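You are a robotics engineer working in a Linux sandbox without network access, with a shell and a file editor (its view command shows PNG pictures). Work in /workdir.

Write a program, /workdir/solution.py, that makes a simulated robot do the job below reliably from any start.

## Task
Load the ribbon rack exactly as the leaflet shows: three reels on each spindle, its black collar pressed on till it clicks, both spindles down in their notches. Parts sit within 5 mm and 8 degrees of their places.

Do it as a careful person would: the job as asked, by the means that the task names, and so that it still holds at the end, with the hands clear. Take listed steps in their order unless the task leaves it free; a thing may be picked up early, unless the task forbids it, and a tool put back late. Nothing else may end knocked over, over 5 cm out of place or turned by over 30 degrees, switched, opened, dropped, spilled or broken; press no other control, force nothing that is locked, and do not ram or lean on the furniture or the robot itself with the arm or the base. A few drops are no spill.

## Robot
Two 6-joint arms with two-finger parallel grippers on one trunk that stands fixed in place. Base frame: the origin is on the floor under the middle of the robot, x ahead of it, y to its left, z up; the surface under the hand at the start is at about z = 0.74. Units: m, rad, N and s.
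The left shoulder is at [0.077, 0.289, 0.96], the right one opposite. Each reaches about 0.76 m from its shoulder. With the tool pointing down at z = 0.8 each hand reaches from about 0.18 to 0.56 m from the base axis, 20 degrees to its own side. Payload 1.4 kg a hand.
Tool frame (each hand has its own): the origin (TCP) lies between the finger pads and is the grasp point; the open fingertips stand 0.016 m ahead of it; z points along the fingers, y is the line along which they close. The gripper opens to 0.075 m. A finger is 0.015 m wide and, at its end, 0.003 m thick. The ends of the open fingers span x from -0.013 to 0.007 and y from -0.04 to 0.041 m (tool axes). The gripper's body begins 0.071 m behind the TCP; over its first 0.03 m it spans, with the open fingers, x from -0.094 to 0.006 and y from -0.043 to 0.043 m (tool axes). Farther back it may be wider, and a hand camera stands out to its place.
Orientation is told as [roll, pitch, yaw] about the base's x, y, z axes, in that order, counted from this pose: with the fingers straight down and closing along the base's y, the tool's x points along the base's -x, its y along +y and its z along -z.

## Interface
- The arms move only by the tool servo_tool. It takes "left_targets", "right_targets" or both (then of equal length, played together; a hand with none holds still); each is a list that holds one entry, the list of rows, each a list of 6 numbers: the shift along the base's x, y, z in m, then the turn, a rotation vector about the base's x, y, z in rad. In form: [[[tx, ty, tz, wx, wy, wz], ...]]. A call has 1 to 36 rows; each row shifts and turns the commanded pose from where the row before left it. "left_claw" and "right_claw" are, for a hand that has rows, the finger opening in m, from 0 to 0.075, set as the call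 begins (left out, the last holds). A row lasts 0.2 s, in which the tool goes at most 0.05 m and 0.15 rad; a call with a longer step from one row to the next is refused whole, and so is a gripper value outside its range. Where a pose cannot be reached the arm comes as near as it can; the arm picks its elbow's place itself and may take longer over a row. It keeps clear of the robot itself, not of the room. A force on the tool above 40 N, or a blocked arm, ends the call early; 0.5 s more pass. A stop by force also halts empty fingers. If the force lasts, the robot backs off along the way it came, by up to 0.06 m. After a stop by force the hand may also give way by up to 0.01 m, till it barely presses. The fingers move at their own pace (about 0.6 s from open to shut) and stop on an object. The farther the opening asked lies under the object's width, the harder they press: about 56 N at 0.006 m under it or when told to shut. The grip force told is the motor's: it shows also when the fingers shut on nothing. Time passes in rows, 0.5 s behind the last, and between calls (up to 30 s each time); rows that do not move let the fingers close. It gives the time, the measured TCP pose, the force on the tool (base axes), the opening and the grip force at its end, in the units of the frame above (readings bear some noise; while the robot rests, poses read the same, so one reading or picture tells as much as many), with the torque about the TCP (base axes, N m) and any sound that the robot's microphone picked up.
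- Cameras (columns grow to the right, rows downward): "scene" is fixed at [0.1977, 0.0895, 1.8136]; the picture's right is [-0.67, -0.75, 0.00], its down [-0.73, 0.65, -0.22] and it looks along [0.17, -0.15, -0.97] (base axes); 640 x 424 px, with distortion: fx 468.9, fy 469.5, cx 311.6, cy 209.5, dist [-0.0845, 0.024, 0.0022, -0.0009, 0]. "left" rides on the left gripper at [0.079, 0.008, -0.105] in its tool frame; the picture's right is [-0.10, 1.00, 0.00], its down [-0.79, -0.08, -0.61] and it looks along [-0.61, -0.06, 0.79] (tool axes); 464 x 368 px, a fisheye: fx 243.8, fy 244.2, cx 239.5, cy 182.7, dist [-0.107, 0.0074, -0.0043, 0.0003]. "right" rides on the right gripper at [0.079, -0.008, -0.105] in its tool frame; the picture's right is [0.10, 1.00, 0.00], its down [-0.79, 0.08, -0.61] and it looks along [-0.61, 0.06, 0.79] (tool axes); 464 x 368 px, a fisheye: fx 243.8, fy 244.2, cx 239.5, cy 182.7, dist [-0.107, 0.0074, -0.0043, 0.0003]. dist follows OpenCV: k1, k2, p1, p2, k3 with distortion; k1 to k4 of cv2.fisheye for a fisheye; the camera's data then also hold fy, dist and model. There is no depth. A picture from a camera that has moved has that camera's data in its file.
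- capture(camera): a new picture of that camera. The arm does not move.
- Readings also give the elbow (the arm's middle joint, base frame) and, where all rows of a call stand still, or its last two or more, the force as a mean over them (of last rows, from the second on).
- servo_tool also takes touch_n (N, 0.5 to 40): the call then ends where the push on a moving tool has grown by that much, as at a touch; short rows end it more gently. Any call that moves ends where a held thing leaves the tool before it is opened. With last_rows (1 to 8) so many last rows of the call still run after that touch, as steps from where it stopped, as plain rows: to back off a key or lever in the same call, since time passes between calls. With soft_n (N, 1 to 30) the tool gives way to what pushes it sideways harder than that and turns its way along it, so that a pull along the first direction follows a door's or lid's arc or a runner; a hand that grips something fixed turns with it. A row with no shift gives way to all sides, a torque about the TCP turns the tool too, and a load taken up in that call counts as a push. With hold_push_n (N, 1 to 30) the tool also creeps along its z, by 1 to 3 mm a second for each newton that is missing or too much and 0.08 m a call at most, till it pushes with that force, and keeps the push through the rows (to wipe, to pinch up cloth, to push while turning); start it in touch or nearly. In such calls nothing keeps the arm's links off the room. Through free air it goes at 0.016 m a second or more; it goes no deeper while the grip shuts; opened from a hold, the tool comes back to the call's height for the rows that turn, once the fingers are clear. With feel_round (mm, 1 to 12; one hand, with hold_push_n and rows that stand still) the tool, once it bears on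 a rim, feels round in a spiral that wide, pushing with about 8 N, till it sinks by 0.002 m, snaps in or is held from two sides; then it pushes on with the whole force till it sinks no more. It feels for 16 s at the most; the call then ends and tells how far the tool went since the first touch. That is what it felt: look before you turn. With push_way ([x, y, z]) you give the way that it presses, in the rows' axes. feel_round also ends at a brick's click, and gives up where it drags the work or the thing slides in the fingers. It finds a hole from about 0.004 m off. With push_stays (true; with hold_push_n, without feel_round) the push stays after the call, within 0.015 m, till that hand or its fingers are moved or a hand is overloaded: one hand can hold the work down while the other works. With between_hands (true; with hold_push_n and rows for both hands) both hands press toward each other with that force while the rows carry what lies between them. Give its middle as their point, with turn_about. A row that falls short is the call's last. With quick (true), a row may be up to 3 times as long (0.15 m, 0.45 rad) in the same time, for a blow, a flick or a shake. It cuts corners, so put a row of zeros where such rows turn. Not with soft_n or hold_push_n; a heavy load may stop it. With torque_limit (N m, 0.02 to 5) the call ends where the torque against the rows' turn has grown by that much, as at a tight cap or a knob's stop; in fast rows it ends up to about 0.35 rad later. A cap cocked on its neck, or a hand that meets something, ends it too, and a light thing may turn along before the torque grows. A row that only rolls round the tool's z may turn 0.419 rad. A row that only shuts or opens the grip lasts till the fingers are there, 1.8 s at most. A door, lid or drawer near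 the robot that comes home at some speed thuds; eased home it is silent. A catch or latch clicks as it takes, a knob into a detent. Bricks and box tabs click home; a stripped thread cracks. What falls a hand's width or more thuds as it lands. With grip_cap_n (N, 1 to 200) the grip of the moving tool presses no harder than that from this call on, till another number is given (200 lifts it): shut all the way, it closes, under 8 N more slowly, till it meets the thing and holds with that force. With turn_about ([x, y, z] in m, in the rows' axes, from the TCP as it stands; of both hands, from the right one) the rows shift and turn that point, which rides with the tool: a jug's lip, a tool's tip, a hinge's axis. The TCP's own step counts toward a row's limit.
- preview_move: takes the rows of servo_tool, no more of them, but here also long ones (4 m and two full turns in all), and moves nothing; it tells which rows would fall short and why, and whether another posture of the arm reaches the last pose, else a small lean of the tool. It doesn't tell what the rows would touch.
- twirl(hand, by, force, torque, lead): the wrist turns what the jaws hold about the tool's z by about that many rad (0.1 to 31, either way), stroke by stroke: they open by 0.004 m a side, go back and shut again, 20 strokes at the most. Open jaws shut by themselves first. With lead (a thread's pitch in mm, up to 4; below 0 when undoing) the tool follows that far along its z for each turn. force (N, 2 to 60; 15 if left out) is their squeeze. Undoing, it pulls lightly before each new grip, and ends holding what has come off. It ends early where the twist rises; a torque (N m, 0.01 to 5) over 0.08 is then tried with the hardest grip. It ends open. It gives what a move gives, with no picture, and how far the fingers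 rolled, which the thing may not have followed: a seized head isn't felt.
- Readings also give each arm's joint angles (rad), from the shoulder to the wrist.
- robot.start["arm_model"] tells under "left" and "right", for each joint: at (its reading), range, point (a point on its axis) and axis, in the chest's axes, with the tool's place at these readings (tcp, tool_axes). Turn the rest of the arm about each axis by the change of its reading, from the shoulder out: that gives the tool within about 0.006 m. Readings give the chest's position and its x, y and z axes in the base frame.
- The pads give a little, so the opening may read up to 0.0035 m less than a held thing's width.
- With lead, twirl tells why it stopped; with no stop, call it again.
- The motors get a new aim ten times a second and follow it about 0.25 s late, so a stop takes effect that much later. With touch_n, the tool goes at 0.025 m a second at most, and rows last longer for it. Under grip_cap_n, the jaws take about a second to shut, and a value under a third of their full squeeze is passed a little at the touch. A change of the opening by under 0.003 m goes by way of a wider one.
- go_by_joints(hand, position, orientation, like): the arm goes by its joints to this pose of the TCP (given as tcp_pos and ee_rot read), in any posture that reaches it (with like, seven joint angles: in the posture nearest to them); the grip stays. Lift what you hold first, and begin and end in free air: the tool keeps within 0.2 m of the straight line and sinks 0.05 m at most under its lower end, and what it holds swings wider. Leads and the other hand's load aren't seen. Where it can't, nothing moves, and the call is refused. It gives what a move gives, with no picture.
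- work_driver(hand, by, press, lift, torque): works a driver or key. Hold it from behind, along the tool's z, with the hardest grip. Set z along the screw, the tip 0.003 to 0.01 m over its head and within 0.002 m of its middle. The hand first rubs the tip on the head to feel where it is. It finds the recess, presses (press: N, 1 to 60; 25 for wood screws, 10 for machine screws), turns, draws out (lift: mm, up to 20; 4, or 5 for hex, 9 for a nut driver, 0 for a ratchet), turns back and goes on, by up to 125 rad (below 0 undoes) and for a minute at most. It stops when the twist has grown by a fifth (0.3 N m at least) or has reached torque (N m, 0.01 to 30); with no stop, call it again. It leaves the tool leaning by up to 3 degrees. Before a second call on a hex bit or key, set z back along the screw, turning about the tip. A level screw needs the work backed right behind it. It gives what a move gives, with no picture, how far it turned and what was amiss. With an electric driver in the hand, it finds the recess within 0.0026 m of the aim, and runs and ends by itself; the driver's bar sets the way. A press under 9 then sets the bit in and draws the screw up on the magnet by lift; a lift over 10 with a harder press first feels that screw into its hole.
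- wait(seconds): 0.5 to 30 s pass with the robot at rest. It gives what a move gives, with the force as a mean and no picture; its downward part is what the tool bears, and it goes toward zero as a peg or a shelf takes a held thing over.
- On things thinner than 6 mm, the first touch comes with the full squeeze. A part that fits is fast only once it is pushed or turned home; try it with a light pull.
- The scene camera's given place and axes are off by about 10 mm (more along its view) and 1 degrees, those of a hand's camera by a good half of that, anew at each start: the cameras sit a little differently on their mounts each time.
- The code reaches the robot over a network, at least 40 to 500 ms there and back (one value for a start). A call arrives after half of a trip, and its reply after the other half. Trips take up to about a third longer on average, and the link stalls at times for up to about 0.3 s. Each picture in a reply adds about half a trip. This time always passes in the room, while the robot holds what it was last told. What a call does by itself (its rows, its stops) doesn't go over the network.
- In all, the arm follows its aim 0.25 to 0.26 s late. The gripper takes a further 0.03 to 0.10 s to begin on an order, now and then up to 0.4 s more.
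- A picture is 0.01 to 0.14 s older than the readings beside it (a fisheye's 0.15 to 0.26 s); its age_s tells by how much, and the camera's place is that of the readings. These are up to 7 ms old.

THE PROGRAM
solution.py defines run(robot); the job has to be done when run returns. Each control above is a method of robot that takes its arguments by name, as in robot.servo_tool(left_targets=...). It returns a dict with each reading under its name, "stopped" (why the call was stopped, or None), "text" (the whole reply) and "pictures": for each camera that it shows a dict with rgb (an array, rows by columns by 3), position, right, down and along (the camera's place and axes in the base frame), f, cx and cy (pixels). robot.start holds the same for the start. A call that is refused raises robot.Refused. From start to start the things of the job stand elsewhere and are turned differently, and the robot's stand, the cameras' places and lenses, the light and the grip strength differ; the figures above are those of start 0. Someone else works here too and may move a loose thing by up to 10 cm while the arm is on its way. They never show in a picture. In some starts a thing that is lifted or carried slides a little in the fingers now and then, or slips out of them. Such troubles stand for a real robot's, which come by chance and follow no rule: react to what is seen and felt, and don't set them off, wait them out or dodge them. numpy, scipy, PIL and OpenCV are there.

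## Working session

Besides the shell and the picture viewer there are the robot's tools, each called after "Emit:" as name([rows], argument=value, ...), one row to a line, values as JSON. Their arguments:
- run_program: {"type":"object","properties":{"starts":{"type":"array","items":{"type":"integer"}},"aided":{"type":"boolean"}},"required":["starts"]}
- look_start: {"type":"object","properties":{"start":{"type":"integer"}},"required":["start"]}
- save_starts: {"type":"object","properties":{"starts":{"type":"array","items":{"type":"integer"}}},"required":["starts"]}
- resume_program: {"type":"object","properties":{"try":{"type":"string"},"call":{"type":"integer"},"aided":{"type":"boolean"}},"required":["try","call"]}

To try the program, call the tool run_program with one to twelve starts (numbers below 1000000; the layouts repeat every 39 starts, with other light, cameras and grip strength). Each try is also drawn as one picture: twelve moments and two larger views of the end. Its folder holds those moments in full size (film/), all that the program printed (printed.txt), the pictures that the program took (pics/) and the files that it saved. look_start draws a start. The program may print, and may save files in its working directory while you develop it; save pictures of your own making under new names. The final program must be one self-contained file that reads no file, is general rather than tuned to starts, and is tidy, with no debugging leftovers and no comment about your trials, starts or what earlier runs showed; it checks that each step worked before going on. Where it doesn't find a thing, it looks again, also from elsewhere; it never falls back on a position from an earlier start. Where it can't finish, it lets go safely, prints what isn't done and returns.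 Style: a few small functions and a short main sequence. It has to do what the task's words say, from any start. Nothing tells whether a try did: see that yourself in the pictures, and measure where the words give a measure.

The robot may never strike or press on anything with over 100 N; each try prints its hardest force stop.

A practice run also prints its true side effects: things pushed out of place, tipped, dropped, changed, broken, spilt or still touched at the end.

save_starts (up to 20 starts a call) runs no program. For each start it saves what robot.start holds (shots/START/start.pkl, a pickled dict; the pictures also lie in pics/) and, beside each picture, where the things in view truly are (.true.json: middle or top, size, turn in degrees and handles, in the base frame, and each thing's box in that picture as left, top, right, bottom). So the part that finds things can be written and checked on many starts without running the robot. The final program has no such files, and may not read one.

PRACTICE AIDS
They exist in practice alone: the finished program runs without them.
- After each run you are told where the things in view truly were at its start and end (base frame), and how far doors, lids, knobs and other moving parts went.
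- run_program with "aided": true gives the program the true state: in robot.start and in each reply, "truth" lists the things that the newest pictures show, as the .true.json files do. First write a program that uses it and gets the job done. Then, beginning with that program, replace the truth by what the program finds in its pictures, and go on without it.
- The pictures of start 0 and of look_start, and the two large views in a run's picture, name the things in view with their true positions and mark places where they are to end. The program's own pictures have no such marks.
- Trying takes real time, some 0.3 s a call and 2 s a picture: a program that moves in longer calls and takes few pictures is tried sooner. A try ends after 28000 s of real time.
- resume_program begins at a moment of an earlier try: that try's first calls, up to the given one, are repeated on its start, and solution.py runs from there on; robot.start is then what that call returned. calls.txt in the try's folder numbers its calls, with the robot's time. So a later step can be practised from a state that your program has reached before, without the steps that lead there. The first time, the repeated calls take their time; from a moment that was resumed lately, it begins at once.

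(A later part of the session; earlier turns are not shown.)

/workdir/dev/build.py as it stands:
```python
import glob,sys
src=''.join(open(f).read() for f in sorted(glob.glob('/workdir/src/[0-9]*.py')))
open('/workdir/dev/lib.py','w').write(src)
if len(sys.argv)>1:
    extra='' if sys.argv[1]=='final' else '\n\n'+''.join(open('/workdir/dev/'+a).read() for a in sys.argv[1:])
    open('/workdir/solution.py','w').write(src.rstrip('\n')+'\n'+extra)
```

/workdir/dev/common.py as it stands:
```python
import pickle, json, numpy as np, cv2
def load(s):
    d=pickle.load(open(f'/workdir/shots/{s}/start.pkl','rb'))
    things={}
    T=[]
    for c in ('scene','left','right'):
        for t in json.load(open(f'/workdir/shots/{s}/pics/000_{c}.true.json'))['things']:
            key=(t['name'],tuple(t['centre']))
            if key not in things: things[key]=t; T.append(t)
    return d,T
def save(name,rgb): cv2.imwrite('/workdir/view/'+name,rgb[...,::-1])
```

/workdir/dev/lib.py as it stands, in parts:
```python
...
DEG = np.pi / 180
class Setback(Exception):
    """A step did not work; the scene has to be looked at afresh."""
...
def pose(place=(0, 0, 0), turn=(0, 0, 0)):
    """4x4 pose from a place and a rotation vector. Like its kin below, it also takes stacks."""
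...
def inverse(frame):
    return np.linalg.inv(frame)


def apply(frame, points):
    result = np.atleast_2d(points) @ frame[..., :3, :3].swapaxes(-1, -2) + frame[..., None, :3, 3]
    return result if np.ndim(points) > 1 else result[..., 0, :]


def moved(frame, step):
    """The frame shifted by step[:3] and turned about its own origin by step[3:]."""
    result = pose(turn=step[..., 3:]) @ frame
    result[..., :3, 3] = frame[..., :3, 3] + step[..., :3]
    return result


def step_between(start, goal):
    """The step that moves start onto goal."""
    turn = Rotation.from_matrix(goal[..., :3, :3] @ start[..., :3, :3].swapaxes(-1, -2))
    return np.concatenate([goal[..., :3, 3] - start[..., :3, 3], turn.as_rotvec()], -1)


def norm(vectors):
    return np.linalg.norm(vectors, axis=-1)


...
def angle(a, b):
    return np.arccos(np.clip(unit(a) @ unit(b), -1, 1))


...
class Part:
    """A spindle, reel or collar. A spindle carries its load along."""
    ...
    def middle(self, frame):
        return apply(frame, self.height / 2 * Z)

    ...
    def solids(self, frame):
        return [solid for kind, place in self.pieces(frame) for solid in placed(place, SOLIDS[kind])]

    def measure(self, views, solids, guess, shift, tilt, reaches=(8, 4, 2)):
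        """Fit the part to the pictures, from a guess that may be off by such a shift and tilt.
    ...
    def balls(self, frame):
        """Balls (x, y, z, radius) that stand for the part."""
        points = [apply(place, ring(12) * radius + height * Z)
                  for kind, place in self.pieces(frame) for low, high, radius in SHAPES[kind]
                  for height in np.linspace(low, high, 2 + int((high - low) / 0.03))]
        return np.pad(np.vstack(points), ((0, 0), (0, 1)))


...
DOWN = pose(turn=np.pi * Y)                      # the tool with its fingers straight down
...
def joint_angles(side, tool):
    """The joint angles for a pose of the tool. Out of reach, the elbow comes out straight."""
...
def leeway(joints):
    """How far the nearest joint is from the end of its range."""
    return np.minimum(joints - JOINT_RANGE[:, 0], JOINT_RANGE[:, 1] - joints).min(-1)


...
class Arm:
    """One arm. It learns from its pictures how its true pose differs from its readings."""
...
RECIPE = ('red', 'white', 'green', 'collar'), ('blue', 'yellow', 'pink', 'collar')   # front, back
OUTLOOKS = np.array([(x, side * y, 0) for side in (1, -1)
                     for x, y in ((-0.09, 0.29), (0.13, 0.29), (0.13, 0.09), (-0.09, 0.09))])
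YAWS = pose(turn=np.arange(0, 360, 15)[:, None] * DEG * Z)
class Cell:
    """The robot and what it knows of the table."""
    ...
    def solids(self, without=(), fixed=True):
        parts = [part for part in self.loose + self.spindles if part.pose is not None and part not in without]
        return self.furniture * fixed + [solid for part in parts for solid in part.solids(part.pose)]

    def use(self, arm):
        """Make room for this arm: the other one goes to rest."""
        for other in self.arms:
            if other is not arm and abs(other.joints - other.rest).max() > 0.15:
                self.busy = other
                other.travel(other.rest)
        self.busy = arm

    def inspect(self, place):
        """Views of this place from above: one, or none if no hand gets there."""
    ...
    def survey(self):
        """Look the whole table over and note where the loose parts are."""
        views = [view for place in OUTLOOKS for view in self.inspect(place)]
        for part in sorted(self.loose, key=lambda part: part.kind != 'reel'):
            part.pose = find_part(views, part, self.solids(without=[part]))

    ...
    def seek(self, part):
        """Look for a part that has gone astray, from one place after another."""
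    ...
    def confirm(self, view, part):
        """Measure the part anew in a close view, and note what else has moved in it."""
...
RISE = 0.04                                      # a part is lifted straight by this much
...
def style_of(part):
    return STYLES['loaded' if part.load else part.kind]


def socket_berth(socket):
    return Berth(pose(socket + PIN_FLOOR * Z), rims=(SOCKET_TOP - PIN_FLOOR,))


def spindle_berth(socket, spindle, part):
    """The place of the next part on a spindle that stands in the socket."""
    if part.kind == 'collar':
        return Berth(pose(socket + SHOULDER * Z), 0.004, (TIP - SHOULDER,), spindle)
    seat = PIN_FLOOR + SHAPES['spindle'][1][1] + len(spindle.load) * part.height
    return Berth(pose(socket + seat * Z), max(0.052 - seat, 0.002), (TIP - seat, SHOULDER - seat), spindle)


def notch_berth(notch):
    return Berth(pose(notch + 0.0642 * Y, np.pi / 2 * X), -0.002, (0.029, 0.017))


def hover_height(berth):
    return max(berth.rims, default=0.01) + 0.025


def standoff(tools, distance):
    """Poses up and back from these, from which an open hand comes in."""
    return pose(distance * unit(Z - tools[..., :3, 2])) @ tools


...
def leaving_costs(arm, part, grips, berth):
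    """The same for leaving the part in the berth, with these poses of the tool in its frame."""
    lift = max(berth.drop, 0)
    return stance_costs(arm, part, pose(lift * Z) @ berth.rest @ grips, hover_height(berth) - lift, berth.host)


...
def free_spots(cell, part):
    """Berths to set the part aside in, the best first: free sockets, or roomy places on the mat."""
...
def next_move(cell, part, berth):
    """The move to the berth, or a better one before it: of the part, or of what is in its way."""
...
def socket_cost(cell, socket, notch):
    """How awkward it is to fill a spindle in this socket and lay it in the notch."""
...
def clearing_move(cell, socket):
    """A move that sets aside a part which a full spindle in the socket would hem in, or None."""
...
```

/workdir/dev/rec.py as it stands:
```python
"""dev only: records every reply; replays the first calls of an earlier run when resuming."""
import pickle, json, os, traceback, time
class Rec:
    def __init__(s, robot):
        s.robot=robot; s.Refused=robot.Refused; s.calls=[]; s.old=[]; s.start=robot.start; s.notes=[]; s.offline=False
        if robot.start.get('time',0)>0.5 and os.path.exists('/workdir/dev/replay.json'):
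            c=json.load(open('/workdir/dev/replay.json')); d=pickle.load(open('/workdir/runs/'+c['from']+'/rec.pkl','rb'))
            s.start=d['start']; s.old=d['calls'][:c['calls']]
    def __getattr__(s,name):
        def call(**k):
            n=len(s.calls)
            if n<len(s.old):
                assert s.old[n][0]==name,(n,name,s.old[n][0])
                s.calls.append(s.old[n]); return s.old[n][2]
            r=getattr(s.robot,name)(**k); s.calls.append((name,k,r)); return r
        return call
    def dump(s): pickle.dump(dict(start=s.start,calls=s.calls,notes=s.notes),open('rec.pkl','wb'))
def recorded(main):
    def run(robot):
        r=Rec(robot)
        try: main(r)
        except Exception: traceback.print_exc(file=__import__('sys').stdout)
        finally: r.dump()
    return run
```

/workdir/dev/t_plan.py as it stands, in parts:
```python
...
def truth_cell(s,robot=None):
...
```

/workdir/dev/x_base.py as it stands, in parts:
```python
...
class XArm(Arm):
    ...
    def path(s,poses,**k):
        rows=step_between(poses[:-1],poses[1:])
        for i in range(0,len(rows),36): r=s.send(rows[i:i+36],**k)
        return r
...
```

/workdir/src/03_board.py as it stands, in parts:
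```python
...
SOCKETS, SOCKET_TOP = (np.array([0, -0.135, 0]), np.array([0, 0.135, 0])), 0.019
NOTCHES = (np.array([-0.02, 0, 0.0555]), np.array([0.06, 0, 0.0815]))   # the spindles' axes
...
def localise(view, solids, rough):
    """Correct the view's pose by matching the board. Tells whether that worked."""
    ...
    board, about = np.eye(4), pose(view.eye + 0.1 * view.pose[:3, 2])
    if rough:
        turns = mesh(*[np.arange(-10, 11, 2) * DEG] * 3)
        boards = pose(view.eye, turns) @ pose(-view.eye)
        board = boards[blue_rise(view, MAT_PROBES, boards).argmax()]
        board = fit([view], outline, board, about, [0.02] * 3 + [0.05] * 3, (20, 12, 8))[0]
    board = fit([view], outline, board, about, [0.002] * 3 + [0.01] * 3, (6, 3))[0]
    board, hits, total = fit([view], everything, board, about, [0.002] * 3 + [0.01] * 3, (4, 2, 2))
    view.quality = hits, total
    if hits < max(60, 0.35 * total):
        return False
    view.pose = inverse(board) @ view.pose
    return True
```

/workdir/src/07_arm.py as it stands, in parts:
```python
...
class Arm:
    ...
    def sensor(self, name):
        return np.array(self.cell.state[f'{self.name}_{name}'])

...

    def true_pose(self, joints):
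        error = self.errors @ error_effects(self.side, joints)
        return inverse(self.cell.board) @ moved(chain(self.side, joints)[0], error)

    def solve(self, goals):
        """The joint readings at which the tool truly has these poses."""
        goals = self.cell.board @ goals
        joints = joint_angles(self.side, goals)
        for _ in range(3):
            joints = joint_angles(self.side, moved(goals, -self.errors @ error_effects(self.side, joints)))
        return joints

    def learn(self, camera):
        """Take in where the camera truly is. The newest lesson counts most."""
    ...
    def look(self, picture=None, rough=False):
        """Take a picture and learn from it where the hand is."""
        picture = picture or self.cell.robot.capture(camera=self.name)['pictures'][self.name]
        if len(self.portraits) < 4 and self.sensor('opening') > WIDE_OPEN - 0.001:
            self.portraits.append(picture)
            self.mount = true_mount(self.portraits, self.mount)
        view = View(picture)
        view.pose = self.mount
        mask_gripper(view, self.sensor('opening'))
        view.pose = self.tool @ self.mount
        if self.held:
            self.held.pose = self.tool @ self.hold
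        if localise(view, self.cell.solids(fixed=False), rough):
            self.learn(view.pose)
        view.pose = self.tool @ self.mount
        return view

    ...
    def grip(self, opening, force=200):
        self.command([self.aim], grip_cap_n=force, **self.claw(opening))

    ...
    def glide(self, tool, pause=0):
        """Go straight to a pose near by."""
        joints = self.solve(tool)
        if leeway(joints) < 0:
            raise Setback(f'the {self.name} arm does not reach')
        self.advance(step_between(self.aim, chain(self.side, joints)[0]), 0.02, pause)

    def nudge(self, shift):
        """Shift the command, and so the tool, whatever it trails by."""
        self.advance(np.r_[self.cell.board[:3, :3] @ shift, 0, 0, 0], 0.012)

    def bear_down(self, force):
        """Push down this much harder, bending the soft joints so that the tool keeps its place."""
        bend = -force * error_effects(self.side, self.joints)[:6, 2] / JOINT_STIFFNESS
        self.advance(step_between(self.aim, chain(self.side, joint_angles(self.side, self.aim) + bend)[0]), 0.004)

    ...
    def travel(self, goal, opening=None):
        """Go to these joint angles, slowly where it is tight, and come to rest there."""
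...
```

```bash
cd /workdir && cat > src/10_skills.py <<'EOF'


# ---------------------------------------------------------------- handling parts

def check_hold(arm):
    if not arm.is_holding(style_of(arm.held).width):
        raise Setback(f'the {arm.held.name} part is not in the fingers')


def take(cell, move):
    """Grip the part and lift it clear."""
    arm, part, style, expected = move.arm, move.part, style_of(move.part), move.part.pose
    cell.use(arm)
    arm.travel(arm.solve(standoff(expected @ move.grip, 0.055)), style.opening)
    cell.confirm(arm.look(), part)
    if norm(part.middle(part.pose) - part.middle(expected)) > 0.007:
        raise Setback(f'the {part.name} part has shifted')
    tool = part.pose @ move.grip
    arm.glide(standoff(tool, 0.02))
    for _ in range(3):
        arm.nudge(tool[:3, 3] - arm.tool[:3, 3])
        miss = norm(tool[:3, 3] - arm.tool[:3, 3])
        if miss < 0.0018:
            break
    if miss > 0.005:
        raise Setback(f'the hand does not get round the {part.name} part')
    arm.grip(0, style.force)
    arm.held, arm.hold = part, inverse(arm.tool) @ part.pose
    arm.hold[1, 3] -= part.middle(arm.hold)[1]
    part.guesses = [part.pose]
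    check_hold(arm)
    arm.glide(pose(RISE * Z) @ arm.tool)
    check_hold(arm)


def sight(cell, arm, berth):
    """See how the part sits in the hand and how its host stands. Gives the berth as it truly is."""
    part, host, view = arm.held, berth.host, arm.look()
    part.pose, share = part.measure([view], cell.solids(without=[part]), arm.tool @ arm.hold, 0.003, 0.05)
    if share < 0.3:
        raise Setback(f'the {part.name} part sits askew in the fingers')
    arm.hold, rest = inverse(arm.tool) @ part.pose, berth.rest
    if host:
        frame, share = host.measure([view], cell.solids(without=[host]), host.pose, 0.0007, 0.01, (4, 2))
        if share > 0.3:
            rest = pose((apply(frame, 0.11 * Z) - rest[:3, 3]) * [1, 1, 0]) @ rest
    return rest


def pass_rim(cell, arm, berth, rest, rim):
    """Lower the part past a height at which it may catch: line up, try, and if it bears, try afresh."""
    point = arm.held.height / 2 * Z * (1 - rest[2, 2])

    def way_to(height, aside):
        return apply(rest, point) + aside + (rim + height) * Z - apply(arm.tool @ arm.hold, point)

    for attempt in range(9):
        aside = 0.0007 * np.sqrt(max(attempt - 1, 0)) * pose(turn=2.4 * attempt * Z)[:3, 0]
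        for height in (0.006, 0.0045, 0.0035, 0.003):
            arm.nudge(way_to(height, aside) * (0.7, 0.7, 1))
            if norm(way_to(0, aside)[:2]) < 0.0007:
                break
        arm.nudge(way_to(-0.007, aside) * (0.7, 0.7, 1))
        check_hold(arm)
        if way_to(-0.0035, aside)[2] > 0:
            return rest
        arm.glide(pose((rim + 0.013) * Z) @ rest @ inverse(arm.hold), pause=1)
        rest = sight(cell, arm, berth._replace(rest=rest) if not berth.host else berth)
    raise Setback(f'the {arm.held.name} part does not go down')


def press_home(cell, arm):
    """Bear down on the collar, harder and harder, till it clicks."""
    for force in (6, 4, 4, 4, 4, 4, 4):
        if cell.clicks:
            return
        arm.bear_down(force)
    if not cell.clicks:
        raise Setback('the collar does not click')


def put(cell, arm, berth):
    """Carry the part in the hand to the berth, leave it there and see how it lies."""
    part = arm.held
    costs = leaving_costs(arm, part, YAWS @ inverse(arm.hold), berth)
    if not np.isfinite(costs.min()):
        raise Setback(f'the {part.name} part cannot be left there as it is held')
    berth = berth._replace(rest=berth.rest @ YAWS[costs.argmin()])
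    part.guesses.insert(0, berth.rest)
    arm.travel(arm.solve(pose(hover_height(berth) * Z) @ berth.rest @ inverse(arm.hold)))
    check_hold(arm)
    rest, cell.clicks = sight(cell, arm, berth), 0
    arm.glide(pose((hover_height(berth) - 0.013) * Z) @ rest @ inverse(arm.hold))
    for rim in berth.rims:
        rest = pass_rim(cell, arm, berth, rest, rim)
    for _ in range(3):
        way = part.middle(rest) + berth.drop * Z - part.middle(arm.tool @ arm.hold)
        if way[2] < -0.0035:
            arm.nudge(way * (0.7, 0.7, 1))
    if berth.host and part.kind == 'collar':
        press_home(cell, arm)
    let_go(arm)
    part.pose = berth.rest
    cell.confirm(arm.look(), part)


def let_go(arm):
    """Take the load off the hand, open it and draw it back."""
    opening, arm.held = style_of(arm.held).opening, None
    arm.glide(arm.tool)
    arm.grip(opening)
    arm.glide(standoff(arm.tool, 0.055), pause=1)


def recover(cell):
    """After a setback: lift the hand clear, and set aside what it still holds."""
    arm = cell.busy
    part = arm.held
    if part and not arm.is_holding(style_of(part).width):
        part.pose = part = arm.held = None
    tool = arm.tool
    height = 0.15 if part else 0.09
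    low = (part.balls(tool @ arm.hold) if part else tool[None, :, 3])[:, 2].min()
    if low < height:
        arm.glide(pose((height - low) * Z) @ tool)
    if part:
        for spot in free_spots(cell, part):
            if np.isfinite(leaving_costs(arm, part, YAWS @ inverse(arm.hold), spot)).any():
                return put(cell, arm, spot)


def is_home(cell, part, berth):
    """Whether the part lies in the berth; a collar also has to have clicked."""
    tilt = angle(part.pose[:3, 2], berth.rest[:3, 2])
    return norm(part.middle(part.pose) - part.middle(berth.rest)) < 0.004 and tilt < 6 * DEG \
        and (part.kind != 'collar' or cell.clicks > 0)


def persist(cell, parts, choose_move):
    """Make the moves that are called for till there are none, getting over setbacks on the way."""
    troubled = False
    for _ in range(14):
        try:
            if troubled:
                recover(cell)
            troubled = False
            for part in parts:
                if part.pose is None:
                    cell.seek(part)
            move = choose_move()
            if move is None:
                return
            take(cell, move)
            put(cell, move.arm, move.berth)
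        except (Setback, cell.robot.Refused) as trouble:
            print(f'Setback: {trouble}.')
            troubled = True
    raise Setback('too many setbacks')


def bring(cell, part, berth):
    persist(cell, [*cell.loose, part], lambda: None if is_home(cell, part, berth) else next_move(cell, part, berth))


# ---------------------------------------------------------------- the job

def nearest(cell, name, socket):
    return min((part for part in cell.loose if part.name == name), key=lambda part: norm(part.pose[:3, 3] - socket))


def fill_and_lay(cell, names, notch):
    """Stand a spindle in a socket, thread its reels, press its collar on and lay it in the rack."""
    socket = min(SOCKETS, key=lambda socket: socket_cost(cell, socket, notch))
    persist(cell, cell.loose, lambda: clearing_move(cell, socket))
    spindle = nearest(cell, 'spindle', socket)
    bring(cell, spindle, socket_berth(socket))
    cell.loose.remove(spindle)
    cell.spindles.append(spindle)
    for name in names:
        part = nearest(cell, name, socket)
        bring(cell, part, spindle_berth(socket, spindle, part))
        cell.loose.remove(part)
        spindle.load.append(part)
    bring(cell, spindle, notch_berth(notch))


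def run(robot):
    cell, undone = Cell(robot), ['front', 'back']
    try:
        cell.survey()
        for names, notch in zip(RECIPE, NOTCHES):
            fill_and_lay(cell, names, notch)
            undone.pop(0)
        cell.use(None)
    except (Setback, robot.Refused) as trouble:
        print(f'Giving up: {trouble}. Spindles not done: {undone}.')
EOF
python3 - <<'EOF'
p='/workdir/src/07_arm.py'; s=open(p).read()
s=s.replace('''        if localise(view, self.cell.solids(fixed=False), rough):
            self.learn(view.pose)''','''        solids = self.cell.solids(fixed=False)
        if (not rough and localise(view, solids, rough=False)) or localise(view, solids, rough=True):
            self.learn(view.pose)''')
s=s.replace('''    def true_pose(self, joints):''','''    def is_holding(self, width):
        return abs(self.sensor('opening') - width) < 0.004

    def true_pose(self, joints):''')
open(p,'w').write(s)
p='/workdir/src/03_board.py'; s=open(p).read()
s=s.replace("    view.quality = hits, total\n","")
open(p,'w').write(s)
EOF
cat > dev/log.py <<'EOF'
# ---- dev only: logging wrapper
import sys,time; sys.path.insert(0,'/workdir/dev')
from rec import recorded
np.set_printoptions(precision=1,suppress=True,linewidth=220)
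U=np.repeat([1e3,1/DEG],3); G=globals(); D={}
def say(*a):
    c=D.get('cell'); print('%4d %5.0fs'%(len(D['robot'].calls),c.state['time'] if c else 0),*a,flush=True)
def wrap(owner,name):
    def deco(f):
        old=owner[name] if isinstance(owner,dict) else getattr(owner,name)
        new=lambda *a,**k: f(old,*a,**k)
        owner.__setitem__(name,new) if isinstance(owner,dict) else setattr(owner,name,new)
    return deco
def desc(m): return '%s by %s cost %.1f lean %.0f from %s to %s'%(m.part.name,m.arm.name,m.cost,np.arctan2(-m.grip[2,0],-m.grip[2,2])/DEG,m.part.pose[:3,3]*1e3,m.berth.rest[:3,3]*1e3)
@wrap(Cell,'__init__')
def _(f,s,robot):
    D['robot']=robot; f(s,robot); D['cell']=s; say('board',s.board[:3,3]*1e3,np.arctan2(s.board[1,0],s.board[0,0])/DEG)
@wrap(G,'fit')
def _(f,*a):
    r=f(*a); D['fit']=r[1:]; return r
@wrap(G,'localise')
def _(f,*a,**k):
    r=f(*a,**k); D['loc']=D.get('loc','')+' %s%d/%d'%('' if r else 'FAIL ',*D['fit']); return r
@wrap(Arm,'look')
def _(f,s,*a,**k):
    t=s.tool; D['loc']=''; v=f(s,*a,**k); say('  look',s.name[0],D['loc'],step_between(t,s.tool)*U)
    D['robot'].notes.append(dict(call=len(D['robot'].calls),cam=s.name,pose=v.pose,mount=s.mount,parts=[])); return v
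@wrap(Part,'measure')
def _(f,s,views,solids,guess,*a,**k):
    r=f(s,views,solids,guess,*a,**k)
    if len(views)==1:
        say('    fit',s.name,len(s.load),'%.2f'%r[1],'at',r[0][:3,3]*1e3,'moved',(s.middle(r[0])-s.middle(guess))*1e3,'axis',r[0][:3,2]*57.3,'turned %.1f'%(angle(r[0][:3,2],guess[:3,2])/DEG))
        D['robot'].notes[-1]['parts'].append((s.name,[p.name for p in s.load],r[0]))
    return r
@wrap(Cell,'survey')
def _(f,s):
    f(s)
    for p in s.loose: say('survey',p.name,None if p.pose is None else (p.middle(p.pose)*1e3,round(angle(p.pose[:3,2],Z)/DEG)))
@wrap(G,'take')
def _(f,c,m):
    say('TAKE',desc(m)); f(c,m); say('  held, opening %.1f force %.0f'%(m.arm.sensor('opening')*1e3,m.arm.sensor('gripper_force')))
@wrap(G,'put')
def _(f,c,arm,b):
    say('PUT',arm.held.name,b.rest[:3,3]*1e3); f(c,arm,b)
@wrap(G,'pass_rim')
def _(f,c,arm,b,rest,rim):
    say('  rim at',(rest[:3,3]+rim*Z)*1e3); return f(c,arm,b,rest,rim)
@wrap(G,'recover')
def _(f,c):
    say('RECOVER'); f(c)
@wrap(Cell,'seek')
def _(f,c,p):
    say('SEEK',p.name); f(c,p)
def where(s,tag):
    st=s.cell.state; extra={k:v for k,v in st.items() if not k.startswith(('left','right','chest')) and k not in('stopped','text','time','truth','pictures','stops so far')}
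    say('    ',tag,(s.tool@s.hold if s.held else s.tool)[:3,3]*1e3,'lag',s.cell.board[:3,:3].T@(s.aim-s.reading)[:3,3]*1e3,'F',s.sensor('ft_force'),extra or '')
for _n in ('nudge','glide','bear_down','grip','travel'):
    @wrap(Arm,_n)
    def _(f,s,*a,_n=_n,**k):
        f(s,*a,**k); where(s,_n+' '+s.name[0]+(' %s'%(a[0]*1e3) if _n=='nudge' else ''))
run=recorded(run)
EOF
python3 dev/build.py log.py && python3 -c "import solution" && sed -n 1,200p src/10_skills.py | grep -c . 
```

```text
164
```

```bash
cd /workdir && cat > dev/dry.py <<'EOF'
"""kinematic dry run with perfect sight"""
import sys; sys.path.insert(0,'/workdir/dev')
from t_plan import *
import lib
class Fake:
    Refused=RuntimeError
    def __init__(s): s.rows=0; s.calls=0; s.minslack=9
    def servo_tool(s,**k):
        c=s.cell; st=dict(c.state); st['stopped']=None; st['text']=''; s.calls+=1
        for a in c.arms:
            if a.name+'_targets' in k:
                rows=np.array(k[a.name+'_targets'][0]); assert len(rows)<=36
                if norm(rows[:,:3]).max()>.05 or norm(rows[:,3:]).max()>.15: raise RuntimeError('row too long %s %s'%(norm(rows[:,:3]).max(),norm(rows[:,3:]).max()))
                T=a.reading
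                for r in rows:
                    T=moved(T,r); s.minslack=min(s.minslack,leeway(joint_angles(a.side,T)))
                s.rows+=len(rows)
                st[a.name+'_tcp_pos']=T[:3,3]; st[a.name+'_ee_rot']=Rotation.from_matrix((T@inverse(DOWN))[:3,:3]).as_euler('xyz')
                if a.name+'_claw' in k: st[a.name+'_opening']=k[a.name+'_claw'] or s.width
        return st
def dry(s):
    r=Fake(); c=r.cell=truth_cell(s,r); out=[]; t=time.time()
    lib.Cell.__new__=lambda cls,*a: c
    lib.Cell.__init__=lambda *a: None
    lib.Cell.survey=lambda c: out.append('views %d'%sum(len(c.inspect(p)) for p in OUTLOOKS))
    lib.Cell.confirm=lambda *a: None
    lib.Arm.look=lambda *a,**k: None
    lib.Part.measure=lambda p,v,so,g,*a: (g,1)
    def bd(a,f): c.clicks+=1
    lib.Arm.bear_down=bd
    def tk(cell,m): r.width=style_of(m.part).width; out.append(desc(m)); take(cell,m)
    lib.take=tk
    seen=[]
    def pr(x):
        if x not in seen: seen.append(x); out.append('**'+x)
    lib.print=pr
    lib.run(r)
    print(s,' '.join(out),'| calls %d sim %.0fs slack %.2f cpu %.0fs'%(r.calls,r.rows*.2+r.calls*.7,r.minslack,time.time()-t),flush=True)
    lib.Cell.__new__=lambda cls,*a: object.__new__(cls)
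for s in eval(sys.argv[1]):
    if os.path.exists('/workdir/shots/%d/views.pkl'%s): dry(s)
EOF
(python3 dev/dry.py "[0,1]" > /tmp/p1.txt 2>&1 & python3 dev/dry.py "[3,4]" > /tmp/p2.txt 2>&1; wait; cat /tmp/p1.txt /tmp/p2.txt)
```

```text
0 views 8 spi:l0.0/10 red:r0.6/20 whi:l0.1/20 gre:l0.0/10 col:l0.1/10 spi:r1.2/-40 spi:r0.1/20 blu:r0.7/20 yel:l0.0/10 pin:r0.5/30 col:r0.9/20 spi:r0.9/-40 | calls 188 sim 329s slack 0.05 cpu 22s
1 views 8 col:r2.3/10 spi:r0.1/20 red:r0.4/0 whi:l1.0/30 gre:r0.5/10 col:r0.1/10 spi:r1.0/-40 spi:r0.1/20 blu:r0.0/10 yel:r0.9/0 pin:r0.0/10 col:l0.4/30 spi:r0.7/-50 | calls 198 sim 353s slack 0.06 cpu 23s
3 views 8 spi:r0.0/10 red:r0.2/10 whi:l0.6/30 gre:l0.5/20 col:r0.2/10 spi:r0.9/-40 spi:r0.0/10 blu:r2.7/10 yel:l0.5/20 pin:r0.1/0 col:r0.0/10 spi:r0.6/-40 | calls 186 sim 333s slack 0.08 cpu 22s
4 views 8 spi:r0.1/10 red:r0.2/10 whi:l0.6/20 gre:r0.0/10 col:l1.0/20 spi:r1.0/-40 spi:r0.0/10 blu:r0.1/10 yel:l1.7/-20 pin:r0.0/10 col:l0.1/20 spi:r0.7/-40 | calls 193 sim 347s slack 0.05 cpu 22s
```

```bash
cd /workdir && python3 - <<'EOF'
p='dev/log.py'; s=open(p).read()
s=s.replace("""    say('RECOVER'); f(c)""","""    D['n']=D.get('n',0)+1; say('RECOVER',D['n'])
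    if D['n']>int(open('/workdir/dev/maxset.txt').read()): raise KeyError('dev limit')
    f(c)""")
open(p,'w').write(s)
EOF
echo 3 > dev/maxset.txt; rm -f dev/replay.json; python3 dev/build.py log.py
```

```text
(no output)
```

Emit:
run_program(starts=[0], aided=true)

```text
start 0: the program ran to its end; ended at 191 s after 120 calls; force stops 0; side effects: ribbon reel white is still touched; picture: runs/013_start0/film.png
truly, at the start (base frame, m): wooden spindle middle [0.572, -0.164, 0.813], turned -146.0 degrees; red ribbon reel middle [0.511, -0.248, 0.76], turned -153.0 degrees; white ribbon reel middle [0.349, 0.089, 0.76], turned -21.0 degrees; green ribbon reel middle [0.435, 0.333, 0.751], turned 128.0 degrees; wooden spindle middle [0.296, 0.01, 0.813], turned -131.0 degrees; blue ribbon reel middle [0.295, -0.322, 0.76], turned -165.0 degrees; yellow ribbon reel middle [0.486, 0.22, 0.76], turned -112.0 degrees; pink ribbon reel middle [0.6, -0.339, 0.758], turned -66.0 degrees; black collar middle [0.328, -0.055, 0.755], turned -161.0 degrees; black collar middle [0.415, -0.233, 0.755], turned -88.0 degrees; ribbon rack middle [0.46, -0.065, 0.796], turned -90.0 degrees; ribbon project board middle [0.44, -0.065, 0.754], turned -90.0 degrees
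truly, at the end (base frame, m): wooden spindle middle [0.572, -0.164, 0.813], turned -146.0 degrees; red ribbon reel middle [0.44, -0.2, 0.791], turned -153.0 degrees; white ribbon reel middle [0.319, 0.079, 0.81], turned -74.0 degrees; green ribbon reel middle [0.435, 0.333, 0.751], turned 128.0 degrees; wooden spindle middle [0.44, -0.2, 0.814], turned -176.0 degrees; blue ribbon reel middle [0.295, -0.322, 0.76], turned -165.0 degrees; yellow ribbon reel middle [0.486, 0.22, 0.76], turned -112.0 degrees; pink ribbon reel middle [0.601, -0.339, 0.758], turned -66.0 degrees; black collar middle [0.328, -0.055, 0.755], turned -161.0 degrees; black collar middle [0.364, -0.187, 0.755], turned -88.0 degrees; ribbon project board middle [0.44, -0.065, 0.754], turned -90.0 degrees; ribbon rack middle [0.46, -0.065, 0.796], turned -90.0 degrees; ribbon leaflet middle [0.737, 0.032, 0.873], turned -94.0 degrees
.7] 
 112   176s      nudge r [-11.2  -3.6 -22.4] [  18.6 -131.5  100.4] lag [-38.8 -11.  -72.5] F [-1.6  0.9 30.9] 
 113   178s      glide r [  -2.4 -135.   113.8] lag [ 1.3 -0.8 -2.2] F [-2.8 -1.4 -0.1] 
 114   178s   look r  834/1067 [ 0.4 -1.2  0.1  0.  -0.  -0.3]
 114   178s     fit white 0 0.18 at [   0.5 -135.1  113.3] moved [ 3.3  1.2 -0.6] axis [ 3.2 -0.3 57.2] turned 3.8
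Setback: the white part sits askew in the fingers.
 114   178s RECOVER 2
 115   180s      glide r [  -3.3 -136.2  145.4] lag [ 1.2 -0.1  4.9] F [ 0.3 -0.8 -1.7] 
 115   180s PUT white [-113.7  146.8    0. ]
 116   185s      travel r [-112.7  148.3   38. ] lag [-1.  -1.3 -2.9] F [-1.8 -2.2  1.5] 
 117   185s   look r  414/594 [ 0.2 -0.9 -1.3 -0.4 -0.2 -0. ]
 117   185s     fit white 0 0.18 at [-109.9  148.5   36.7] moved [2.7 1.6 0.1] axis [ 0.4  2.3 57.3] turned 2.0
Setback: the white part sits askew in the fingers.
 117   185s RECOVER 3
 118   188s      glide r [-111.2  148.2  151.8] lag [-1.2 -0.8 -1.5] F [4.6 6.7 0.3] 
 118   188s PUT white [-113.7  146.8    0. ]
 119   190s      travel r [-114.   146.9   36.2] lag [ 0.5 -0.1 -1.1] F [0.5 0.8 1.3] 
 120   190s   look r  395/578 [-0.5  0.5 -0.1 -0.   0.1  0.1]
 120   190s     fit white 0 0.18 at [-112.   148.5   36.2] moved [2.7 1.6 0.1] axis [ 0.2  2.7 57.2] turned 2.8
Setback: the white part sits askew in the fingers.
 120   190s RECOVER 4
Traceback (most recent call last):
  File "/workdir/dev/rec.py", line 21, in run
    try: main(r)
         ~~~~^^^
  File "solution.py", line 1354, in run
    fill_and_lay(cell, names, notch)
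    ~~~~~~~~~~~~^^^^^^^^^^^^^^^^^^^^
  File "solution.py", line 1343, in fill_and_lay
    bring(cell, part, spindle_berth(socket, spindle, part))
    ~~~~~^^^^^^^^^^^^^^^^^^^^^^^^^^^^^^^^^^^^^^^^^^^^^^^^^^
  File "solution.py", line 1324, in bring
    persist(cell, [*cell.loose, part], lambda: None if is_home(cell, part, berth) else next_move(cell, part, berth))
    ~~~~~~~^^^^^^^^^^^^^^^^^^^^^^^^^^^^^^^^^^^^^^^^^^^^^^^^^^^^^^^^^^^^^^^^^^^^^^^^^^^^^^^^^^^^^^^^^^^^^^^^^^^^^^^^^
  File "solution.py", line 1307, in persist
    recover(cell)
    ~~~~~~~^^^^^^
  File "solution.py", line 1371, in <lambda>
    new=lambda *a,**k: f(old,*a,**k)
                       ~^^^^^^^^^^^^
  File "solution.py", line 1411, in _
    if D['n']>int(open('/workdir/dev/maxset.txt').read()): raise KeyError('dev limit')
                                                           ^^^^^^^^^^^^^^^^^^^^^^^^^^^
KeyError: 'dev limit'
```

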